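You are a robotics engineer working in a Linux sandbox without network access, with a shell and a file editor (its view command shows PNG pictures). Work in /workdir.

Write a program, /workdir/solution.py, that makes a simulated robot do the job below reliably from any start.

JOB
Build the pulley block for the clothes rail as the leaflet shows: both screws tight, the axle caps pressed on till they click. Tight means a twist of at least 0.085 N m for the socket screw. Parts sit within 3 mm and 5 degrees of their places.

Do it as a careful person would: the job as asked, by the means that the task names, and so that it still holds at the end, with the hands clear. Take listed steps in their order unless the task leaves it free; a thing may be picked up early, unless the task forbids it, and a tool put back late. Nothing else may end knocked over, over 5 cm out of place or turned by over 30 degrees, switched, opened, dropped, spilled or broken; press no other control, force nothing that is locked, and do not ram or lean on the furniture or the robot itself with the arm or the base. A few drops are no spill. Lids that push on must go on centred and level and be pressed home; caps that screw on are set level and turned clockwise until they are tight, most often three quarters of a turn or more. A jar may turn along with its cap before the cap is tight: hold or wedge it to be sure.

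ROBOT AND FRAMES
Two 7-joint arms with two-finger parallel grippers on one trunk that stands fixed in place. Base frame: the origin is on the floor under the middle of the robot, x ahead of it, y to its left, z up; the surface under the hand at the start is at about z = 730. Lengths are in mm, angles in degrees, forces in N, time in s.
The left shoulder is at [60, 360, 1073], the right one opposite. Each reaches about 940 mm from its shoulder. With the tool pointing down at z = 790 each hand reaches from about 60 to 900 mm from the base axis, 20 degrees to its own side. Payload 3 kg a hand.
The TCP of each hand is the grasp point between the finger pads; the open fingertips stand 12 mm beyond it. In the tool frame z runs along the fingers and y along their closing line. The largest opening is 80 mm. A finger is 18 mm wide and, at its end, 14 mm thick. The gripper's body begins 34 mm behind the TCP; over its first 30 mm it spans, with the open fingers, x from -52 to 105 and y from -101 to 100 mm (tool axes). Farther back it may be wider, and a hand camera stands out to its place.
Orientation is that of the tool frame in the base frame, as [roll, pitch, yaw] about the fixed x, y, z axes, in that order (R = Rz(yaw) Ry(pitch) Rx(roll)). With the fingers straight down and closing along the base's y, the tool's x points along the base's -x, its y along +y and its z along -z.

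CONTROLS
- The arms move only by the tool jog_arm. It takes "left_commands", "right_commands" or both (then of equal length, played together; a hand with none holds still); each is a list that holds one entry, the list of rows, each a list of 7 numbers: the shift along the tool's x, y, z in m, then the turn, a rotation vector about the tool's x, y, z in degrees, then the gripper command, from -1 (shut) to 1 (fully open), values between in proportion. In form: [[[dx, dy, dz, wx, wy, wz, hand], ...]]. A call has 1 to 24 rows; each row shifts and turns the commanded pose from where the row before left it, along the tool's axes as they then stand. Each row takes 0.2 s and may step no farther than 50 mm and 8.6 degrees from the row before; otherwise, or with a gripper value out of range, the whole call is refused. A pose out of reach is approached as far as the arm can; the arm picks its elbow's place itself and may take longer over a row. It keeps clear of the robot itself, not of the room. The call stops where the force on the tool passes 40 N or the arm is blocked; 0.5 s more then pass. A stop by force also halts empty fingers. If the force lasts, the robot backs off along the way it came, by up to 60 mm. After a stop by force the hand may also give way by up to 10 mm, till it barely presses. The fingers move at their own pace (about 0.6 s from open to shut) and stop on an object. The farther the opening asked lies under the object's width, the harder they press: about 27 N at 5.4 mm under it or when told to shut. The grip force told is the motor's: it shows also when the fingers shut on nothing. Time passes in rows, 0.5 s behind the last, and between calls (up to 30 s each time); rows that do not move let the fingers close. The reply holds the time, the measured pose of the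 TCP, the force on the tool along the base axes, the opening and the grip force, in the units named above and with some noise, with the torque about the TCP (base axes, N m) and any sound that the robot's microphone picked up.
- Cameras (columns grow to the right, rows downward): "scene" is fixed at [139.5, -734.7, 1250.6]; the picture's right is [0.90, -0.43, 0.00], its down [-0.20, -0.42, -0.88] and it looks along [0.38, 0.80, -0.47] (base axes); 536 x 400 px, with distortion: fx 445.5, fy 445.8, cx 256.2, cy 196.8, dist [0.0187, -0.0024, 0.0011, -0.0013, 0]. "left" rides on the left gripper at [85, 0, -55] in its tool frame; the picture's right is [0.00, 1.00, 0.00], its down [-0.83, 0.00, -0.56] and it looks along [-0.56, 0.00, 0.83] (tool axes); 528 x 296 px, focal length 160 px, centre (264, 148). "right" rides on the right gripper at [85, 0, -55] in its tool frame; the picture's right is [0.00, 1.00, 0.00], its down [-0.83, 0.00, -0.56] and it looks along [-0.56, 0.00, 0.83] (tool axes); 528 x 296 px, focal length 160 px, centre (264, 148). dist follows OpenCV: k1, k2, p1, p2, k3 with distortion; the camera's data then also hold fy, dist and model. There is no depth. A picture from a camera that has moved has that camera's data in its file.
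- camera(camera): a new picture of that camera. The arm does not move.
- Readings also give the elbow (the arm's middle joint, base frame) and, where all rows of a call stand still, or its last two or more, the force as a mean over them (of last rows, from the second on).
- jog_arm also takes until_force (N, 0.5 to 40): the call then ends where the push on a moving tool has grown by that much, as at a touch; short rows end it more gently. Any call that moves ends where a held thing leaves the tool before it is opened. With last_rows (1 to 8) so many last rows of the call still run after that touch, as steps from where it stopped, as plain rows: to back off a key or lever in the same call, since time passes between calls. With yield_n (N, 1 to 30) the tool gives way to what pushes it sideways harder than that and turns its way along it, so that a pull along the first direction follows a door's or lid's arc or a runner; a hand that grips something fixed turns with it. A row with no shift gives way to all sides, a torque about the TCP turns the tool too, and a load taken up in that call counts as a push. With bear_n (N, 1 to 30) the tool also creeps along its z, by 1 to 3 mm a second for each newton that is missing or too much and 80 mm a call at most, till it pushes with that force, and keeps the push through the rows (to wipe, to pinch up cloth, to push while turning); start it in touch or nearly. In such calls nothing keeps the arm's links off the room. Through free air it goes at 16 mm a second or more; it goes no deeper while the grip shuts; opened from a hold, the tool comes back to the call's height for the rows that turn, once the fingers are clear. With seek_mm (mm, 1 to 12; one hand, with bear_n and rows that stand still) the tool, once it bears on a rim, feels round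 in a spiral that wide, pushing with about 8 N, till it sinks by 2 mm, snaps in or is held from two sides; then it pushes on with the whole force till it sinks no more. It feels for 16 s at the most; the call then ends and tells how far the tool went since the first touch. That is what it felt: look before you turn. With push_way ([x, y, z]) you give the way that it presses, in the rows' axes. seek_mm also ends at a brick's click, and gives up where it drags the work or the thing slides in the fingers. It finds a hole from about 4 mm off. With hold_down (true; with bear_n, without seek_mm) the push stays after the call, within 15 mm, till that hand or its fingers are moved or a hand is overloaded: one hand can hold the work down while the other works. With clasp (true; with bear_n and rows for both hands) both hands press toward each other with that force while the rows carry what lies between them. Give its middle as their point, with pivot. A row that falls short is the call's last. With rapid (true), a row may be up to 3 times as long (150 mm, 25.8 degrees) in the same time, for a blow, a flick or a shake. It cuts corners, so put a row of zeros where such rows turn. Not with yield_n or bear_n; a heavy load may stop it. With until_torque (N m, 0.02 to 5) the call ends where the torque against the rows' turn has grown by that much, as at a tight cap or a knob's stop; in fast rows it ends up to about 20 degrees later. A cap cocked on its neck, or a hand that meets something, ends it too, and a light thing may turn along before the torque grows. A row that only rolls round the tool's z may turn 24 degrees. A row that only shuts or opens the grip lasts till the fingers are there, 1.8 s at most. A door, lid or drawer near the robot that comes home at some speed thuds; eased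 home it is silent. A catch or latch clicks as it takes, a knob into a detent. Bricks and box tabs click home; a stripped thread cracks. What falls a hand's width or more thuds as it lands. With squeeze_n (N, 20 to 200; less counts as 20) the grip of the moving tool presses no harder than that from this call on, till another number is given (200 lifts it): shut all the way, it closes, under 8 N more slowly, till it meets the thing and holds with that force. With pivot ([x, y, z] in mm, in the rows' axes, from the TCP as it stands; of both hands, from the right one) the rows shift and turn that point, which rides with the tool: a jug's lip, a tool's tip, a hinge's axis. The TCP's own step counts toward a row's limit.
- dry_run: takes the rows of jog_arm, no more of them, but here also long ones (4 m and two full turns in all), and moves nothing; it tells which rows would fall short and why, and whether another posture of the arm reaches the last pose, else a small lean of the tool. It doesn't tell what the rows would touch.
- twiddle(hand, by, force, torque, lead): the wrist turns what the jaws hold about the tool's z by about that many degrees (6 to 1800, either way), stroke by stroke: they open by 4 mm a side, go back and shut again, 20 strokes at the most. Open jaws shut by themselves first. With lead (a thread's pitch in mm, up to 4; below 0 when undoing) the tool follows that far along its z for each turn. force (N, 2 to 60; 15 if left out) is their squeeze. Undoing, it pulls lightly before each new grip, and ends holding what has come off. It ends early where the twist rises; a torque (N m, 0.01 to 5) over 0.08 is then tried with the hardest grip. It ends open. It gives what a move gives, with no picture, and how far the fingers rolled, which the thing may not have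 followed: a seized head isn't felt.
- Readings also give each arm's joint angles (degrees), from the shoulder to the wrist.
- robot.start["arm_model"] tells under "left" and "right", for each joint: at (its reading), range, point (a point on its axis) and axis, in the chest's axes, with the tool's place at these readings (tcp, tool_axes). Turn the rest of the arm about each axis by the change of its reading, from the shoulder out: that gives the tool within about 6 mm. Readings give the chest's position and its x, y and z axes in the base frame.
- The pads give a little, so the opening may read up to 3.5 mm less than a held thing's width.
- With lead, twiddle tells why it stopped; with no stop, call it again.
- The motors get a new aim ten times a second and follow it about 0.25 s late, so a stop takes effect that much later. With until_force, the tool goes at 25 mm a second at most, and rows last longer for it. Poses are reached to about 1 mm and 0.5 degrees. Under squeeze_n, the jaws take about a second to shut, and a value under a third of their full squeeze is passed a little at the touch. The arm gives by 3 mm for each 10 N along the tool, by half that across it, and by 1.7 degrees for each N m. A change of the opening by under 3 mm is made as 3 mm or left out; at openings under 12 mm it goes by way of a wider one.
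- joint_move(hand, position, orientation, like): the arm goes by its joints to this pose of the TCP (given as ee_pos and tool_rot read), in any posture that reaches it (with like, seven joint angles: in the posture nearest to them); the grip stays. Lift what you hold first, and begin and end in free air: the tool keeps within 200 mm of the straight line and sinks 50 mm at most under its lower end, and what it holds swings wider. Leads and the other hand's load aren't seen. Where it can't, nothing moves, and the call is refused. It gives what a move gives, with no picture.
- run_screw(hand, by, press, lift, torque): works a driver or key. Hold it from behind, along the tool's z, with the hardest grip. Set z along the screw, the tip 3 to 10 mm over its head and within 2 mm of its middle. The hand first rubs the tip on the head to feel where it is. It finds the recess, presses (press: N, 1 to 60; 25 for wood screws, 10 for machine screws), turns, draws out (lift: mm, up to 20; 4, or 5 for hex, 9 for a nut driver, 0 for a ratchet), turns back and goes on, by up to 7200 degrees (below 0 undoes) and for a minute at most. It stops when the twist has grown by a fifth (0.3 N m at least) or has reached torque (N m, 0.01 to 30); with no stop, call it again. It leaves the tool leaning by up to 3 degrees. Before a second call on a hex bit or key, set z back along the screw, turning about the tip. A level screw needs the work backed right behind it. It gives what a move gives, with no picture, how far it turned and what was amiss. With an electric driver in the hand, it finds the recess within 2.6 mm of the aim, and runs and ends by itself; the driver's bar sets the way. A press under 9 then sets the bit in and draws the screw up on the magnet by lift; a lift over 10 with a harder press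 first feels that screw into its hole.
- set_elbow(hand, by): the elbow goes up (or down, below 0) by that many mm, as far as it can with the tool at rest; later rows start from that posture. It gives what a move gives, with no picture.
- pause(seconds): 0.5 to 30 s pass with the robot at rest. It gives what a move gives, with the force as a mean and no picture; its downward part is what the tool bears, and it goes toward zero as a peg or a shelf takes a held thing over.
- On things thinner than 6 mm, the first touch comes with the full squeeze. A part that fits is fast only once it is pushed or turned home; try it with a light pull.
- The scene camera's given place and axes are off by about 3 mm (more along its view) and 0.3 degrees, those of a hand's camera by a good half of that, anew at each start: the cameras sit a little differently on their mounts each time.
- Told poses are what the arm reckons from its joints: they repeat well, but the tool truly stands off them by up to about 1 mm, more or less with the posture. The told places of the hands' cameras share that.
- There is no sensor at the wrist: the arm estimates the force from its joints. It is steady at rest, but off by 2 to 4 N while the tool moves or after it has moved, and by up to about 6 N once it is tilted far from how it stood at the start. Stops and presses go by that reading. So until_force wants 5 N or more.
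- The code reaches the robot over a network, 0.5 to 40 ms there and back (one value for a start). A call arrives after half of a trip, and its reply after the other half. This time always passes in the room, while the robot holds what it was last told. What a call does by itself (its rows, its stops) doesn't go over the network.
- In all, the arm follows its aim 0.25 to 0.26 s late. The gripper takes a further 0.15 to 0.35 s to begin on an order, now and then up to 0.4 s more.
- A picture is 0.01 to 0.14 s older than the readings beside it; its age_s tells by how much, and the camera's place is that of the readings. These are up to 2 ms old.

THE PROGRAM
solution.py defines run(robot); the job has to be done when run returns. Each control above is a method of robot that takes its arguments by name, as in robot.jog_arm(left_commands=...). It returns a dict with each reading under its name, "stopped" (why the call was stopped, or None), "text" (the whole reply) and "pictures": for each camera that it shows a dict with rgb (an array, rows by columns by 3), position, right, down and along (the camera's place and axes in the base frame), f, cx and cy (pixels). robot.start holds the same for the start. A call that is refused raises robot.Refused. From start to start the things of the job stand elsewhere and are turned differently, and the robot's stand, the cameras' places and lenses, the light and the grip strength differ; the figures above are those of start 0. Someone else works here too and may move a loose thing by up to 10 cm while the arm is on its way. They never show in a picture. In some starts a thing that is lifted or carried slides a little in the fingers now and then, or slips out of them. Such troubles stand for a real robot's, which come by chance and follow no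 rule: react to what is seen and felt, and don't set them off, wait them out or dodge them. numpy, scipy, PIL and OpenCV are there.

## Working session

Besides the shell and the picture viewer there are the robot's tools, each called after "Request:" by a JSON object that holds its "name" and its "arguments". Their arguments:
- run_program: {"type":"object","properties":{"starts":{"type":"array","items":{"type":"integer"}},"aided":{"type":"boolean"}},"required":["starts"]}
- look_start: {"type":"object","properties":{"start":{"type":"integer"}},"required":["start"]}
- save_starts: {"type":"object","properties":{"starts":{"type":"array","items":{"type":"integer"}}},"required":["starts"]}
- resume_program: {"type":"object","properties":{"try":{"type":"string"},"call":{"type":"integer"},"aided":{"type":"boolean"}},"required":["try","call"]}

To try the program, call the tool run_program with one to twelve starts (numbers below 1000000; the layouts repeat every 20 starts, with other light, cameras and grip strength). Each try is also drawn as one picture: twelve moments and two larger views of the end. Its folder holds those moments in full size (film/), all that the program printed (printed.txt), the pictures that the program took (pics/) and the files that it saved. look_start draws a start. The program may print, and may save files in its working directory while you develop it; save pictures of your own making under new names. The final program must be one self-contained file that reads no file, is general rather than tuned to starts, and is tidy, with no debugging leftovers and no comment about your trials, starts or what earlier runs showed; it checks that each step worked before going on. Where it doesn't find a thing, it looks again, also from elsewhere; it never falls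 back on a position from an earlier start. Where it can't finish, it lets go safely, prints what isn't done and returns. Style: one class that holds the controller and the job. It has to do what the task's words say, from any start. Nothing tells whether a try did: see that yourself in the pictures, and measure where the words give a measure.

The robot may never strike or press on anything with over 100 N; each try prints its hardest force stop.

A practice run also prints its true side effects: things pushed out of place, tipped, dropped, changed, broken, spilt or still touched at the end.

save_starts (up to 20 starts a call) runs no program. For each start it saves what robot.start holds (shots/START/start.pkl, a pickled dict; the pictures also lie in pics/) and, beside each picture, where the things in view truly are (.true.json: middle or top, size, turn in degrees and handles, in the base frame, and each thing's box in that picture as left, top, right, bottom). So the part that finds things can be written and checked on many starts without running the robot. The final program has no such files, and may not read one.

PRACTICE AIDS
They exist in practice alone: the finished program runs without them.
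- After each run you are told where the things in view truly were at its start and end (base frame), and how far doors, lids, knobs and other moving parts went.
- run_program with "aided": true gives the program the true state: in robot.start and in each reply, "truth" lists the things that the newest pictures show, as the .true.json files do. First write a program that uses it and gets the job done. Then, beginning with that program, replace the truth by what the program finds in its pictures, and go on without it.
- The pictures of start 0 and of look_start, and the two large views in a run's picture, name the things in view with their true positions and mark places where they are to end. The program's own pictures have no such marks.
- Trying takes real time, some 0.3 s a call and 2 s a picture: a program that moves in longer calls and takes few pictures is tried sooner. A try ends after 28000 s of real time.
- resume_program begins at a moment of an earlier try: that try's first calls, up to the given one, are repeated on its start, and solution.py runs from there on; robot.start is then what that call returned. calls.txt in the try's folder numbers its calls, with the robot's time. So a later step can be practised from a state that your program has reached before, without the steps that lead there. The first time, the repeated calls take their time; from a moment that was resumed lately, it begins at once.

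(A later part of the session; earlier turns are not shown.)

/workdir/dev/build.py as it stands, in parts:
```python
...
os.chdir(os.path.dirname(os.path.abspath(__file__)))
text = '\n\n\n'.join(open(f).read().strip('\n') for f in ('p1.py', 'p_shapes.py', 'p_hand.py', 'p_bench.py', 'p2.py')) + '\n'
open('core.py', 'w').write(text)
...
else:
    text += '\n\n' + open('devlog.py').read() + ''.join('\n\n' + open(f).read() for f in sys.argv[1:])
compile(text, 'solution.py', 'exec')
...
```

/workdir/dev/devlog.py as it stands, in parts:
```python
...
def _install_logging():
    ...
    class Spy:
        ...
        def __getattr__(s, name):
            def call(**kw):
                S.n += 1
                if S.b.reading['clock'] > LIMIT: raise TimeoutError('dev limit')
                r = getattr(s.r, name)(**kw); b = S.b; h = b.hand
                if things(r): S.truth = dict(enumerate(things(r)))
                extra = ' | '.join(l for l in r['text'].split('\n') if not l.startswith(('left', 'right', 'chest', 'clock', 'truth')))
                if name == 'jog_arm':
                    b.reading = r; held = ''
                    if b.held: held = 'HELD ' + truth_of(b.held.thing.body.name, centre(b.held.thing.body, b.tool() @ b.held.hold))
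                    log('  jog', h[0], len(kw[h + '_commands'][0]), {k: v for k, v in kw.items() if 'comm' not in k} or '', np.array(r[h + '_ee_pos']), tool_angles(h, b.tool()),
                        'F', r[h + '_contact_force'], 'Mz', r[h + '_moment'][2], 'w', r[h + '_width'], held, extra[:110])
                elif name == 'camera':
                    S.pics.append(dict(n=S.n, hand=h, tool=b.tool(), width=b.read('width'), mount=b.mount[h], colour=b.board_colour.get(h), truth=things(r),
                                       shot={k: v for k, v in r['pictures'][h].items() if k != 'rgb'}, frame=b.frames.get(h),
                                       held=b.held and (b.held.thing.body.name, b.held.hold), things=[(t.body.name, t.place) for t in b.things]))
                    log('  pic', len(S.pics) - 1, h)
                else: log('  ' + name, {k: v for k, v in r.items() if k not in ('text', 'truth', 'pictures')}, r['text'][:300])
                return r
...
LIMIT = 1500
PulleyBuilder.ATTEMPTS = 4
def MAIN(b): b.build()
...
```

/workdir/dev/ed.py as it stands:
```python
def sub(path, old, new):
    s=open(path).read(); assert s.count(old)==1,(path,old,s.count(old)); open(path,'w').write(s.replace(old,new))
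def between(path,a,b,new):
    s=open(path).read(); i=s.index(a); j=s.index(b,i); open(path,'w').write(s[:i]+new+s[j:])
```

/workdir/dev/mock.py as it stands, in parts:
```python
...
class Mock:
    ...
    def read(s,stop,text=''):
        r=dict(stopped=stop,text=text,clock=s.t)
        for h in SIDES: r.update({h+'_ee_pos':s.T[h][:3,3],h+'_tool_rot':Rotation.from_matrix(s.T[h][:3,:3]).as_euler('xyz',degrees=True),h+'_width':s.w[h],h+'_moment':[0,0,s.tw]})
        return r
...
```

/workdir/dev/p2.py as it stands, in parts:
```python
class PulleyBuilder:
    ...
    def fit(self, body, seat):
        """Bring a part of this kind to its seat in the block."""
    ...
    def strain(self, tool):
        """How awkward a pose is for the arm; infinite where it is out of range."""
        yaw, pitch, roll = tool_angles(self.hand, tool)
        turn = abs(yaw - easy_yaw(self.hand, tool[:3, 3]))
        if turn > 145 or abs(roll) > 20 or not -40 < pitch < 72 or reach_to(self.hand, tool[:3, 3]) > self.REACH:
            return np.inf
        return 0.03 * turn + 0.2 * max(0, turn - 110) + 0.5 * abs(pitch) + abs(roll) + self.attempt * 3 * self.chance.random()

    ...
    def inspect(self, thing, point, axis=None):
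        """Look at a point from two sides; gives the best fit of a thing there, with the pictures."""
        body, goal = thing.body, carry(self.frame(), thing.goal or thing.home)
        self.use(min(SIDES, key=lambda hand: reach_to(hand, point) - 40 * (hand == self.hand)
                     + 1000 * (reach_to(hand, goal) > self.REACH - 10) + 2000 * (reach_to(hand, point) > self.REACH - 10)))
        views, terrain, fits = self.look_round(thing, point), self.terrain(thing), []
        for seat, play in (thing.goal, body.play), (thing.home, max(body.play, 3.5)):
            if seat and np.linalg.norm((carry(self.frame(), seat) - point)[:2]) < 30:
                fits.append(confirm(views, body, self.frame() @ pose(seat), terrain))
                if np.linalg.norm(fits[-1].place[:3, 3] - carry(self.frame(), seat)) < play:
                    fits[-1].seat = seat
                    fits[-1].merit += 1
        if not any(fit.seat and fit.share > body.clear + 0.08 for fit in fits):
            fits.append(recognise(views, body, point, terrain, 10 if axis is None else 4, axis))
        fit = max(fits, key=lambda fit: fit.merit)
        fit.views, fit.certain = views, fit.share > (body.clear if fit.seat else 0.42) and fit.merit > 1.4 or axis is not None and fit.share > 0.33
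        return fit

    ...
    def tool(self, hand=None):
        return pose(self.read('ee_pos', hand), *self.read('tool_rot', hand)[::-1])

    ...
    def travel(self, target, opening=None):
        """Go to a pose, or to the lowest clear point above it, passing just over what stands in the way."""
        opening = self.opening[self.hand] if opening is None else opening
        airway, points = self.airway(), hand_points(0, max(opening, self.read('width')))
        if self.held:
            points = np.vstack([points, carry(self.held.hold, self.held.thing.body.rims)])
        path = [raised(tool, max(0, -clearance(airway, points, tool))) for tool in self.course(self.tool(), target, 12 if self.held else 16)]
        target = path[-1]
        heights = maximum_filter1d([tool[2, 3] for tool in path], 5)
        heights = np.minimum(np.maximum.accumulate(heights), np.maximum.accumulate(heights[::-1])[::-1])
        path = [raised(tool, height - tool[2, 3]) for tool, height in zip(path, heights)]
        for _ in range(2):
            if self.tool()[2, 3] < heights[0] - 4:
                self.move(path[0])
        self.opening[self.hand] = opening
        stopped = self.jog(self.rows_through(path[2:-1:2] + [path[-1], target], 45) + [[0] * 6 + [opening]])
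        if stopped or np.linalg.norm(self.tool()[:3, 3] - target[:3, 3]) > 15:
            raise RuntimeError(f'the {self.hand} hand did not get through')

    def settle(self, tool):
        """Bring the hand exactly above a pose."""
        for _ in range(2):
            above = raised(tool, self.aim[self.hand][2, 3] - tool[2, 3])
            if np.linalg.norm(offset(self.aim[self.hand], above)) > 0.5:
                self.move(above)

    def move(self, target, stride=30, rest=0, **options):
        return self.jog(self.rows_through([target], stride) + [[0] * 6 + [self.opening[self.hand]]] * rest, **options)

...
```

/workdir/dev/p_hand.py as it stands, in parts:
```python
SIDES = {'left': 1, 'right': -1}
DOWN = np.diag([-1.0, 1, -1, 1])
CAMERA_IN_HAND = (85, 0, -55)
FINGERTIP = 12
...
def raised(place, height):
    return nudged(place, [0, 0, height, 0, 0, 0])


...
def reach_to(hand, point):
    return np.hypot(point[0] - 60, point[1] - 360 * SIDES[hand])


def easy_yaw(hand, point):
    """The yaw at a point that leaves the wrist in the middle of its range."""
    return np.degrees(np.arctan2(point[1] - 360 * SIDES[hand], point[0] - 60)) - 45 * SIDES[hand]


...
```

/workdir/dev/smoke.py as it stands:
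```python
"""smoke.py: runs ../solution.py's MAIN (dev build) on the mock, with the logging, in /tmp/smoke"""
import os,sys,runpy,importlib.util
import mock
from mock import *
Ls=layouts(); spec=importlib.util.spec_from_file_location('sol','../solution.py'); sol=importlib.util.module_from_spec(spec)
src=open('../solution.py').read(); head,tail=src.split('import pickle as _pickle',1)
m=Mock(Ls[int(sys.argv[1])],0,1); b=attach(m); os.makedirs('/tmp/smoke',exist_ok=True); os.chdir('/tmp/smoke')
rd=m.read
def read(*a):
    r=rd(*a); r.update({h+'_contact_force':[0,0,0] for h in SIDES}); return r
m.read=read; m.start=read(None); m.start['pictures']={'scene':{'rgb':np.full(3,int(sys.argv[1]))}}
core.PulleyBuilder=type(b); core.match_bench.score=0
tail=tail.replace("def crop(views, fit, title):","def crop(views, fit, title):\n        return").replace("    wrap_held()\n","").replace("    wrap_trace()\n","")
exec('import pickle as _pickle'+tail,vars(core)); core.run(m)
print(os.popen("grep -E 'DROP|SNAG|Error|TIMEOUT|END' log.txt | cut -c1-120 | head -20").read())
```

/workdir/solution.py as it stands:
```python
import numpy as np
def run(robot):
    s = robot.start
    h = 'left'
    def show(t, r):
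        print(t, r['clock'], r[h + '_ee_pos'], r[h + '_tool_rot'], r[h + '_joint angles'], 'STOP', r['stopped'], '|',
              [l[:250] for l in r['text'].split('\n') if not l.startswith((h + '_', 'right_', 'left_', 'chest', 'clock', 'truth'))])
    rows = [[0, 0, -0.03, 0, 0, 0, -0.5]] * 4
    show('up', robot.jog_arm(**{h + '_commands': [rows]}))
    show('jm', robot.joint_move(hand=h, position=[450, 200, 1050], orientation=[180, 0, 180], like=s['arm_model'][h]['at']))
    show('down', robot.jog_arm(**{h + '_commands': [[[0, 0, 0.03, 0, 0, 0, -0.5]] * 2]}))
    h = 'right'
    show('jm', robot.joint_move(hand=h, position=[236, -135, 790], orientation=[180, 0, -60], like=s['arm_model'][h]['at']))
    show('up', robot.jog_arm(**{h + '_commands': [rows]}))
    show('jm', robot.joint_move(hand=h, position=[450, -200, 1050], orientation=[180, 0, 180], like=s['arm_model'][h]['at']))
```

```bash
cd /workdir/dev; cp p1.py p1_v4.py; cp p2.py p2_v4.py; cat > /tmp/e1.py <<'EOF'
from ed import *
sub('p2.py', """        if stopped or np.linalg.norm(self.tool()[:3, 3] - target[:3, 3]) > 15:
            raise RuntimeError(f'the {self.hand} hand did not get through')
""", """        if stopped or np.linalg.norm(self.tool()[:3, 3] - target[:3, 3]) > 15:
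            self.unwind()
            raise RuntimeError(f'the {self.hand} hand did not get through')

    def unwind(self):
        \"\"\"Rise, and bring the arm back into the posture that it began with.\"\"\"
        self.move(raised(self.tool(), 80))
        self.reading = self.robot.joint_move(hand=self.hand, position=[420, 220 * SIDES[self.hand], 1050], orientation=[180, 0, 180],
                                             like=self.robot.start['arm_model'][self.hand]['at'])
        self.aim[self.hand] = self.tool()
""")
sub('p2.py', """        if turn > 145 or abs(roll) > 20 or not -40 < pitch < 72 or reach_to(self.hand, tool[:3, 3]) > self.REACH:
""", """        reach = reach_to(self.hand, tool[:3, 3])
        outward = tool[:2, 2] @ (tool[:2, 3] - SHOULDERS[self.hand]) / reach
        if turn > 145 or abs(roll) > 20 or not -40 < pitch < 72 or outward > 0.35 or reach > self.REACH:
""")
sub('p_hand.py', """SIDES = {'left': 1, 'right': -1}
""", """SIDES = {'left': 1, 'right': -1}
SHOULDERS = {'left': (60, 360), 'right': (60, -360)}
""") if "SIDES = {" in open('p_hand.py').read() else sub('p_shapes.py', """SIDES = {'left': 1, 'right': -1}
""", """SIDES = {'left': 1, 'right': -1}
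SHOULDERS = {'left': (60, 360), 'right': (60, -360)}
""")
sub('p_hand.py', "    return np.hypot(point[0] - 60, point[1] - 360 * SIDES[hand])", "    return np.hypot(*(point[:2] - SHOULDERS[hand]))")
sub('p_hand.py', "    return np.degrees(np.arctan2(point[1] - 360 * SIDES[hand], point[0] - 60)) - 45 * SIDES[hand]",
 "    x, y = point[:2] - SHOULDERS[hand]\n    return np.degrees(np.arctan2(y, x)) - 45 * SIDES[hand]")
sub('devlog.py', """extra = ' | '.join(l for l in r['text'].split('\\n') if not l.startswith(('left', 'right', 'chest', 'clock', 'truth')))""",
 """extra = ' | '.join(l for l in r['text'].split('\\n') if not l.startswith(('left_', 'right_', 'chest', 'clock', 'truth')))""")
EOF
python3 /tmp/e1.py; grep -n "reach_to\|easy_yaw" p2.py | cut -c1-150; grep -h "trace" ../runs/021_*/log.txt | cut -c1-170; sed -n 1,60p mock.py
```

```text
118:        start = tool_pose(head + [0, 0, 8], easy_yaw(self.hand, head) + 120)
138:        heading = (tool_pose(head, easy_yaw(self.hand, head) + 70) @ self.held.hold)[:2, 0]
322:        turn = abs(yaw - easy_yaw(self.hand, tool[:3, 3]))
323:        if turn > 145 or abs(roll) > 20 or not -40 < pitch < 72 or reach_to(self.hand, tool[:3, 3]) > self.REACH:
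393:        spots = spots[[max(reach_to(hand, spot) for hand in SIDES) < self.REACH and spot[0] > 330 for spot in spots]]
398:            tool = tool_pose(spot, easy_yaw(self.hand, spot) + turn, pitch)
416:        yaws = easy_yaw(self.hand, top) + np.arange(-135, 136, 15)
474:            self.travel(tool_pose([*middle[:2], 875], easy_yaw(self.hand, middle) + turn) @ pose((30, 0, 0)), 24)
555:        self.use(min(SIDES, key=lambda hand: reach_to(hand, point) - 40 * (hand == self.hand)
556:                     + 1000 * (reach_to(hand, goal) > self.REACH - 10) + 2000 * (reach_to(hand, point) > self.REACH - 10)))
573:        for yaw in easy_yaw(self.hand, point) + np.arange(-135, 136, 15):
  62  106.7     trace [505.5  73.6 763.7] lean 3 yaw -162 score 3.75 truth-est [ 1.5 -0.6  1.3] tilt 0 yaw -90 truth-est [ -10.5 -288.6    5.3] tilt 0 yaw -90
 251  416.9     trace [ 498.5 -164.   745.5] lean 90 yaw 93 score 2.68 truth-est [26.5 89.  23.5] tilt 1 yaw -101 truth-est [-1.5 -4.   0.5] tilt 86 yaw -166
 273  458.1     trace [ 477.  -155.5  745. ] lean 90 yaw 58 score 3.41 truth-est [48.  80.5 24. ] tilt 1 yaw -101 truth-est [-1.  -4.5  1. ] tilt 87 yaw 140
 318  539.9     trace [ 476.2 -156.7  744.6] lean 90 yaw -122 score 3.43 truth-est [49.8 81.7 24.4] tilt 1 yaw -100 truth-est [-0.2 -3.3  1.4] tilt 87 yaw 140
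 345  589.8     trace [ 476.9 -156.2  745.4] lean 90 yaw 58 score 3.44 truth-est [49.1 81.2 23.6] tilt 1 yaw -100 truth-est [-0.9 -3.8  0.6] tilt 87 yaw 140
 387  666.0     trace [ 476.3 -156.5  745.4] lean 90 yaw 59 score 3.52 truth-est [49.7 81.5 23.6] tilt 1 yaw -100 truth-est [-0.3 -3.5  0.6] tilt 87 yaw 140
  69  112.7     trace [437.3 171.1 748.6] lean 85 yaw -93 score 3.77 truth-est [-1.3 -0.1 -1.6] tilt 90 yaw -2 truth-est [   7.7 -286.1   20.4] tilt 0 yaw -90
  96  155.2     trace [356.4  69.5 745.7] lean 90 yaw -178 score 2.73 truth-est [-1.4 -3.5  1.3] tilt 90 yaw 90 truth-est [  88.6 -184.5   23.3] tilt 0 yaw -90
 304  500.6     trace [481.5 -54.9 745.9] lean 89 yaw -178 score 3.20 truth-est [-6.5 79.9 23.1] tilt 0 yaw -90 truth-est [-0.5 -3.1  0.1] tilt 87 yaw 96
 327  543.4     trace [491.4 -58.1 745.5] lean 90 yaw -172 score 3.25 truth-est [-16.4  83.1  23.5] tilt 0 yaw -90 truth-est [-2.4 -2.9  0.5] tilt 87 yaw 98
 350  584.6     trace [495.4 -62.6 745.5] lean 90 yaw 15 score 3.33 truth-est [-20.4  87.6  23.5] tilt 0 yaw -90 truth-est [-1.4 -3.4  0.5] tilt 87 yaw 104
 372  626.6     trace [499.9 -62.  745.4] lean 90 yaw -161 score 3.21 truth-est [-24.9  87.   23.6] tilt 0 yaw -90 truth-est [ 1.1 -3.   0.6] tilt 87 yaw 106
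 395  665.3     trace [511.3 -63.4 745.4] lean 90 yaw -158 score 3.33 truth-est [-36.3  88.4  23.6] tilt 0 yaw -90 truth-est [-0.3 -2.6  0.6] tilt 87 yaw 114
  97  152.1     trace [423.1  95.7 763.8] lean 6 yaw -146 score 3.78 truth-est [ 0.9 -0.7  1.2] tilt 0 yaw -90 truth-est [  21.9 -260.7    5.2] tilt 0 yaw -90
 254  414.0     trace [479.7 -53.9 787.5] lean 90 yaw -108 score 1.88 truth-est [ -4.7  27.9 -18.5] tilt 0 yaw -106 truth-est [-0.7  0.9  0.5] tilt 86 yaw -30
 274  451.3     trace [489.5 -61.5 787.4] lean 90 yaw -104 score 2.81 truth-est [-14.5  35.5 -18.4] tilt 0 yaw -106 truth-est [-0.5  2.5  0.6] tilt 87 yaw -9
 294  484.9     trace [506.3 -81.9 746. ] lean 89 yaw 87 score 2.15 truth-est [-31.3  55.9  23. ] tilt 0 yaw -106 truth-est [3.7 1.9 0. ] tilt 87 yaw -6
 316  523.4     trace [506.3 -81.9 745.7] lean 89 yaw -91 score 2.16 truth-est [-31.3  55.9  23.3] tilt 0 yaw -106 truth-est [3.7 1.9 0.3] tilt 87 yaw -6
 339  567.8     trace [508.2 -92.4 745.6] lean 90 yaw 86 score 2.80 truth-est [-33.2  66.4  23.4] tilt 0 yaw -106 truth-est [2.8 0.4 0.4] tilt 87 yaw -3
 361  611.8     trace [509.7 -96.5 745.5] lean 90 yaw -92 score 2.72 truth-est [-34.7  70.5  23.5] tilt 0 yaw -106 truth-est [2.3 0.5 0.5] tilt 87 yaw -2
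 383  654.7     trace [511.8 -97.3 745.5] lean 90 yaw 83 score 2.83 truth-est [-36.8  71.3  23.5] tilt 0 yaw -106 truth-est [2.2 0.3 0.5] tilt 86 yaw 6
  63  105.3     trace [457.6  78.4 763.6] lean 2 yaw -93 score 3.64 truth-est [-0.6 -2.4  1.4] tilt 0 yaw -90 truth-est [ -12.6 -293.4    5.4] tilt 0 yaw -90
 285  497.6     trace [ 502.2 -188.7  745.5] lean 90 yaw 13 score 3.20 truth-est [-27.2 112.7  23.5] tilt 0 yaw -78 truth-est [-0.2  0.7  0.5] tilt 86 yaw 97
 306  532.1     trace [ 505.5 -184.1  746.3] lean 88 yaw 18 score 3.06 truth-est [-30.5 108.1  22.7] tilt 0 yaw -78 truth-est [-0.5  1.1 -0.3] tilt 87 yaw 91
 327  567.1     trace [ 506.6 -182.8  745.7] lean 90 yaw 17 score 3.15 truth-est [-31.6 106.8  23.3] tilt 0 yaw -78 truth-est [-0.6  0.8  0.3] tilt 87 yaw 90
 105  171.3     trace [309.1  86.8 763. ] lean 44 yaw -55 score 2.94 truth-est [ 165.9 -112.8    6. ] tilt 0 yaw -89 truth-est [ 135.9 -301.8    6. ] tilt 0 yaw -90
 302  454.6     trace [491.5 -31.9 787.5] lean 90 yaw 81 score 2.40 truth-est [-16.5   6.9 -18.5] tilt 1 yaw -89 truth-est [-1.5 -1.1  0.5] tilt 87 yaw -11
  70  112.9     trace [471.9  -0.8 775.8] lean 9 yaw -144 score 2.64 truth-est [-0.9 -2.2  1.2] tilt 0 yaw -90 truth-est [  23.1 -214.2   -6.8] tilt 0 yaw -90
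 226  321.8     trace [487.8 -34.2 787.5] lean 90 yaw 74 score 2.64 truth-est [-11.8   8.2 -18.5] tilt 1 yaw -60 truth-est [-0.8  1.2  0.5] tilt 86 yaw -30
 253  360.0     trace [ 379.6 -128.   745.6] lean 90 yaw 174 score 3.41 truth-est [96.4 52.  23.4] tilt 1 yaw -90 truth-est [-2.6 -3.   0.4] tilt 86 yaw -115
 298  432.5     trace [ 379.4 -128.5  745.6] lean 90 yaw -7 score 3.35 truth-est [96.6 52.5 23.4] tilt 0 yaw -90 truth-est [-2.4 -2.5  0.4] tilt 86 yaw -115
  89  143.4     trace [501.1 204.8 783.7] lean 2 yaw -159 score 2.75 truth-est [-1.1  0.2 -0.7] tilt 0 yaw -90 truth-est [  43.9 -319.8  -14.7] tilt 0 yaw -90
 119  199.0     trace [469.4 -60.5 752.7] lean 70 yaw -153 score 2.91 truth-est [  2.6 -13.5  -5.7] tilt 90 yaw 88 truth-est [ 75.6 -54.5  16.3] tilt 0 yaw -90
 189  297.6     trace [448.6 -71.9 757.3] lean 55 yaw 72 score 2.94 truth-est [-13.6 -20.1 -10.3] tilt 90 yaw 80 truth-est [ 96.4 -43.1  11.7] tilt 0 yaw -90
 259  401.5     trace [447.8 -72.4 757.1] lean 56 yaw 69 score 2.95 truth-est [-11.8 -19.6 -10.1] tilt 90 yaw -99 truth-est [ 97.2 -42.6  11.9] tilt 0 yaw -90
 447  723.6     trace [573.2 -60.4 745.5] lean 90 yaw 60 score 3.00 truth-est [  3.8 134.4  23.5] tilt 5 yaw -100 truth-est [-1.2 -0.6  4.5] tilt 76 yaw -44
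 469  763.2     trace [572.  -60.9 747.6] lean 84 yaw -121 score 2.98 truth-est [  5.  134.9  21.4] tilt 5 yaw -100 truth-est [ 0.  -1.1  2.4] tilt 76 yaw -42
 486  792.4     trace [572.2 -61.  746.1] lean 89 yaw 60 score 3.02 truth-est [  4.8 135.   22.9] tilt 5 yaw -100 truth-est [-0.2 -1.   3.9] tilt 76 yaw -42
 507  825.4     trace [572.4 -59.6 746.6] lean 87 yaw 57 score 3.02 truth-est [  4.6 133.6  22.4] tilt 5 yaw -100 truth-est [-0.4 -2.4  3.4] tilt 76 yaw -40
 524  853.9     trace [572.9 -59.5 746.4] lean 87 yaw -121 score 2.88 truth-est [  4.1 133.5  22.6] tilt 5 yaw -100 truth-est [-0.9 -2.5  3.6] tilt 76 yaw -40
  97  151.6     trace [419.2 175.5 745.6] lean 90 yaw 89 score 3.81 truth-est [ -0.2 -16.5  19.4] tilt 0 yaw -90 truth-est [  25.8 -290.5   23.4] tilt 0 yaw -90
 287  469.0     trace [434.9 -35.3 745.6] lean 90 yaw 152 score 3.17 truth-est [40.1 60.3 23.4] tilt 0 yaw -97 truth-est [-0.9 -1.7  0.4] tilt 87 yaw -117
  62  106.0     trace [451.6 120.9 748.1] lean 86 yaw 91 score 3.66 truth-est [ 1.4 -0.9 -1.1] tilt 90 yaw -180 truth-est [  -6.6 -285.9   20.9] tilt 0 yaw -90
  89  146.5     trace [376.8  79.7 745.6] lean 90 yaw 28 score 3.46 truth-est [-0.8 -0.7  1.4] tilt 90 yaw 108 truth-est [  68.2 -244.7   23.4] tilt 0 yaw -90
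 122  198.3     trace [434.6 184.7 745.5] lean 90 yaw -177 score 2.13 truth-est [ 14.4 -19.7  23.5] tilt 0 yaw 96 truth-est [  10.4 -349.7   23.5] tilt 0 yaw -90
 322  525.4     trace [ 473.2 -122.8  745.5] lean 90 yaw -73 score 3.25 truth-est [ 1.8 97.8 23.5] tilt 0 yaw -90 truth-est [-2.2  3.8  3.5] tilt 96 yaw 18
 343  565.4     trace [ 451.2 -101.1  745.5] lean 90 yaw -80 score 3.09 truth-est [23.8 76.1 23.5] tilt 0 yaw -90 truth-est [-2.2  1.1  0.5] tilt 87 yaw -171
 224  375.9     trace [ 478.4 -124.   744.8] lean 90 yaw -85 score 2.91 truth-est [-3.4 98.  24.2] tilt 0 yaw -89 truth-est [ 1.6 -1.   1.2] tilt 86 yaw -1
 246  413.9     trace [ 489.8 -125.   746.2] lean 88 yaw 83 score 2.83 truth-est [-14.8  99.   22.8] tilt 0 yaw -89 truth-est [ 3.2 -4.  -0.2] tilt 86 yaw 170
 269  456.7     trace [ 502.6 -126.1  745.4] lean 90 yaw 74 score 3.05 truth-est [-27.6 100.1  23.6] tilt 0 yaw -89 truth-est [ 0.4 -2.9  0.6] tilt 87 yaw -21
 291  494.8     trace [ 513.5 -126.9  745.7] lean 90 yaw -121 score 3.15 truth-est [-38.5 100.9  23.3] tilt 0 yaw -89 truth-est [ 0.5 -4.1  0.3] tilt 87 yaw 148
 308  524.2     trace [ 514.5 -126.6  745.5] lean 90 yaw -117 score 3.09 truth-est [-39.5 100.6  23.5] tilt 0 yaw -89 truth-est [-0.5 -4.4  0.5] tilt 87 yaw 148
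 331  567.0     trace [ 541.4 -136.1  745.3] lean 90 yaw 91 score 3.47 truth-est [-66.4 110.1  23.7] tilt 0 yaw -89 truth-est [ 1.6 -1.9  0.7] tilt 87 yaw -1
 352  600.9     trace [ 554.6 -136.5  745.5] lean 90 yaw -86 score 3.11 truth-est [-79.6 110.5  23.5] tilt 0 yaw -89 truth-est [ 1.4 -1.5  0.5] tilt 87 yaw 179
 372  636.6     trace [ 565.3 -137.6  745.5] lean 90 yaw -91 score 2.90 truth-est [-90.3 111.6  23.5] tilt 0 yaw -89 truth-est [ 2.7 -1.4  0.5] tilt 87 yaw -6
  90  145.2     trace [414.4  68.5 763.8] lean 14 yaw 74 score 3.71 truth-est [ 0.6 -3.5  1.2] tilt 0 yaw -90 truth-est [  30.6 -283.5    5.2] tilt 0 yaw -90
 116  187.7     trace [373.4  26.9 749.1] lean 88 yaw -2 score 3.78 truth-est [ 2.6  1.1 -2.1] tilt 90 yaw 88 truth-est [  71.6 -241.9   19.9] tilt 0 yaw -90
 259  443.6     trace [499.6 -68.3 745.5] lean 90 yaw 29 score 2.83 truth-est [-22.6  93.3  23.5] tilt 5 yaw -78 truth-est [-1.6 -5.7  0.5] tilt 86 yaw -75
 282  480.7     trace [501.4 -66.4 745.5] lean 90 yaw -144 score 2.88 truth-est [-24.4  91.4  23.5] tilt 5 yaw -78 truth-est [-2.4 -6.6  0.5] tilt 86 yaw 135
 304  519.1     trace [510.  -70.7 745.4] lean 90 yaw 56 score 2.87 truth-est [-33.   95.7  23.6] tilt 5 yaw -78 truth-est [ 0.  -6.3  0.6] tilt 86 yaw 156
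 327  560.7     trace [522.1 -76.4 745.5] lean 90 yaw -98 score 3.41 truth-est [-45.1 101.4  23.5] tilt 5 yaw -78 truth-est [ 0.9 -5.6  0.5] tilt 87 yaw -13
 356  613.0     trace [376.1 -47.9 745.5] lean 90 yaw 173 score 2.92 truth-est [100.9  72.9  23.5] tilt 5 yaw -78 truth-est [-1.1 -3.1  0.5] tilt 87 yaw -96
 406  704.0     trace [376.1 -46.9 745.5] lean 90 yaw 179 score 2.84 truth-est [100.9  71.9  23.5] tilt 5 yaw -78 truth-est [-1.1 -4.1  0.5] tilt 87 yaw -96
"""Crude kinematic stand-in to exercise the job logic."""
import core,sys
from t_plan import *
class Mock:
    Refused=ValueError
    def __init__(s,L,slip=0,seed=0):
        w=world(L); s.F=w.frame(); s.ground=w.ground; s.obj=[Record(body=t.body,place=t.place.copy()) for t in w.things]
        s.T={h:tool_pose((480,250*SIDES[h],1000)) for h in SIDES}; s.w={h:80 for h in SIDES}; s.held=s.drag=None; s.t=0; s.tw=0; s.rng=np.random.default_rng(seed); s.slip=slip; s.pics=0
        s.start=s.read(None)
    def read(s,stop,text=''):
        r=dict(stopped=stop,text=text,clock=s.t)
        for h in SIDES: r.update({h+'_ee_pos':s.T[h][:3,3],h+'_tool_rot':Rotation.from_matrix(s.T[h][:3,:3]).as_euler('xyz',degrees=True),h+'_width':s.w[h],h+'_moment':[0,0,s.tw]})
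        return r
    def dry_run(s,**k): return dict(text='every row is in reach')
    def ter(s,o):
        t=s.ground.copy()
        for p in s.obj:
            if p is not o: stamp(t,p.body,p.place)
        return t
    def seat(s,o):
        for b,p in STACK+[(UPPER_CHEEK,COVER_SEAT)]+CHEEKS+RACKED+[(SCREW,q) for q in SCREW_SEATS]+[(CAP,q) for q in CAP_SEATS]:
            q=carry(s.F,p)
            if b is o.body and np.linalg.norm((q-o.place[:3,3])[:2])<2 and (lean_of(o.place)<5 or b.two_ended and lean_of(o.place)>175): return q
    def rest(s,o,rand=False):
        q=None if rand else s.seat(o)
        if q is not None: o.place=pose(q,np.degrees(np.arctan2(o.place[1,0],o.place[0,0]))); return
        if rand: a=o.body.rests[s.rng.integers(len(o.body.rests))]; o.place=nudged(a,[*(o.place[:3,3]+s.rng.normal(0,12,3)),0,0,0])
        else:
            z=o.place[:3,2]; l=min({round(lean_of(a)) for a in o.body.rests},key=lambda l:abs(l-lean_of(o.place)))
            o.place=pose(o.place[:3,3],np.degrees(np.arctan2(z[1],z[0]) if l%180 else np.arctan2(-o.place[0,1],o.place[1,1])),l)
        o.place=raised(o.place,-clearance(s.ter(o),o.body.rims,o.place))
    def jog_arm(s,until_force=None,bear_n=None,seek_mm=None,push_way=None,**k):
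        (key,(rows,)),=k.items(); h=key.split('_')[0]; assert 1<=len(rows)<=24; s.t+=.5; text=''
        for r in rows:
            r=np.array(r); s.t+=.2; pure=not r[3:5].any()
            assert np.linalg.norm(r[:3])<=.05 and np.linalg.norm(r[3:6])<=(24.001 if pure else 8.6) and -1<=r[6]<=1,r
            s.T[h]=s.T[h]@nudged(np.eye(4),[*r[:3]*1000,*r[3:6]]); op=(r[6]+1)*40; T=s.T[h]
            if s.held:
                o=s.held; o.place=T@o.hold; q=s.seat(o)
                if op>s.w[h]: s.held=None; s.w[h]=op; s.rest(o)
                elif until_force and q is not None and o.place[2,3]<q[2]: s.T[h]=raised(T,q[2]-o.place[2,3]); return s.read('force')
                elif not until_force and not bear_n and np.linalg.norm(r[:2])>.005 and s.rng.random()<s.slip:
                    s.held=None; s.w[h]=0; s.rest(o,True); print('   DROP',o.body.name,o.place[:3,3],round(lean_of(o.place))); return s.read('left')
                s.tw=s.tw+.02 if bear_n else 0
            else:
                ys=np.arange(-s.w[h]/2,s.w[h]/2,.25); P=np.array([[x,y,z] for x in (-4,0,4) for z in range(-4,12) for y in ys]); new=op
                if op<s.w[h]:
                  for o in s.obj:
                    ins=distance(o.body,carry(np.linalg.inv(o.place)@T,P))<0
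                    if ins.any():
                        new=np.ptp(P[ins,1]); 
                        if not (o.body is SCREW and T[2,3]<798.6 and s.seat(o) is not None and s.seat(o)[2]>770): s.held=o; o.hold=np.linalg.inv(T)@o.place
                if new==0 and until_force==15 and s.drag is not None: s.drag.place=nudged(s.drag.place,[*(T[:3,:3]@r[:3]*1000)[:2],0,0,0,0]); s.drag.place=raised(s.drag.place,-clearance(s.ter(s.drag),s.drag.body.rims,s.drag.place))
                elif new==0 and until_force==6:
                  P=carry(T,[[x,y,12] for x in range(-9,10) for y in range(-14,15)])
                  for o in s.obj:
                    if s.seat(o) is None and (distance(o.body,carry(np.linalg.inv(o.place),P))<0).any(): s.drag=o; print('   touch',o.body.name); s.w[h]=0; return s.read('force')
                s.w[h]=new
                if until_force and new==0 and 797<T[2,3]<802 and s.seat(Record(body=SCREW,place=pose(T[:3,3]))) is not None: return s.read('force')
                if until_force and until_force>15: return s.read('force','heard: snap')Traceback (most recent call last):
  File "/tmp/e1.py", line 1, in <module>
    from ed import *
ModuleNotFoundError: No module named 'ed'
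```

```bash
cd /workdir/dev; cp /tmp/e1.py e1.py; python3 e1.py; python3 - <<'EOF'
from ed import *
sub('p2.py', "or axis is not None and fit.share > 0.33", "or axis is not None and fit.share > 0.29")
EOF
grep -n SHOULDERS p*.py | cut -c1-140; python3 build.py; timeout 500 python3 smoke.py 3; tail -3 /tmp/smoke/log.txt | cut -c1-200; cat build.py
```

```text
p2.py:324:        outward = tool[:2, 2] @ (tool[:2, 3] - SHOULDERS[self.hand]) / reach
p_hand.py:2:SHOULDERS = {'left': (60, 360), 'right': (60, -360)}
p_hand.py:23:    return np.hypot(*(point[:2] - SHOULDERS[hand]))
p_hand.py:28:    x, y = point[:2] - SHOULDERS[hand]
1447 lines
The pulley block is built.
 284  579.2 END cpu 13

 283  574.9   jog r 1  [475.   24.  822.9] [75. -0. -0.] F [0, 0, 0] Mz 0 w 0.0  
 284  579.2   jog r 19  [ 330. -450. 1000.] [-0.  0.  0.] F [0, 0, 0] Mz 0 w 0.0  
 284  579.2 END cpu 13
"""build.py [final | extra.py]"""
import sys, os
os.chdir(os.path.dirname(os.path.abspath(__file__)))
text = '\n\n\n'.join(open(f).read().strip('\n') for f in ('p1.py', 'p_shapes.py', 'p_hand.py', 'p_bench.py', 'p2.py')) + '\n'
open('core.py', 'w').write(text)
if sys.argv[1:] == ['final']:
    text = ''.join(l for l in text.splitlines(True) if not l.rstrip().endswith('# DEV'))
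else:
    text += '\n\n' + open('devlog.py').read() + ''.join('\n\n' + open(f).read() for f in sys.argv[1:])
compile(text, 'solution.py', 'exec')
open('../solution.py', 'w').write(text)
print(len(text.splitlines()), 'lines')
```

```bash
cd /workdir/dev; sed -i 's/^PulleyBuilder.ATTEMPTS = 4/PulleyBuilder.ATTEMPTS = 7/' devlog.py; python3 build.py
```

```text
1447 lines
```

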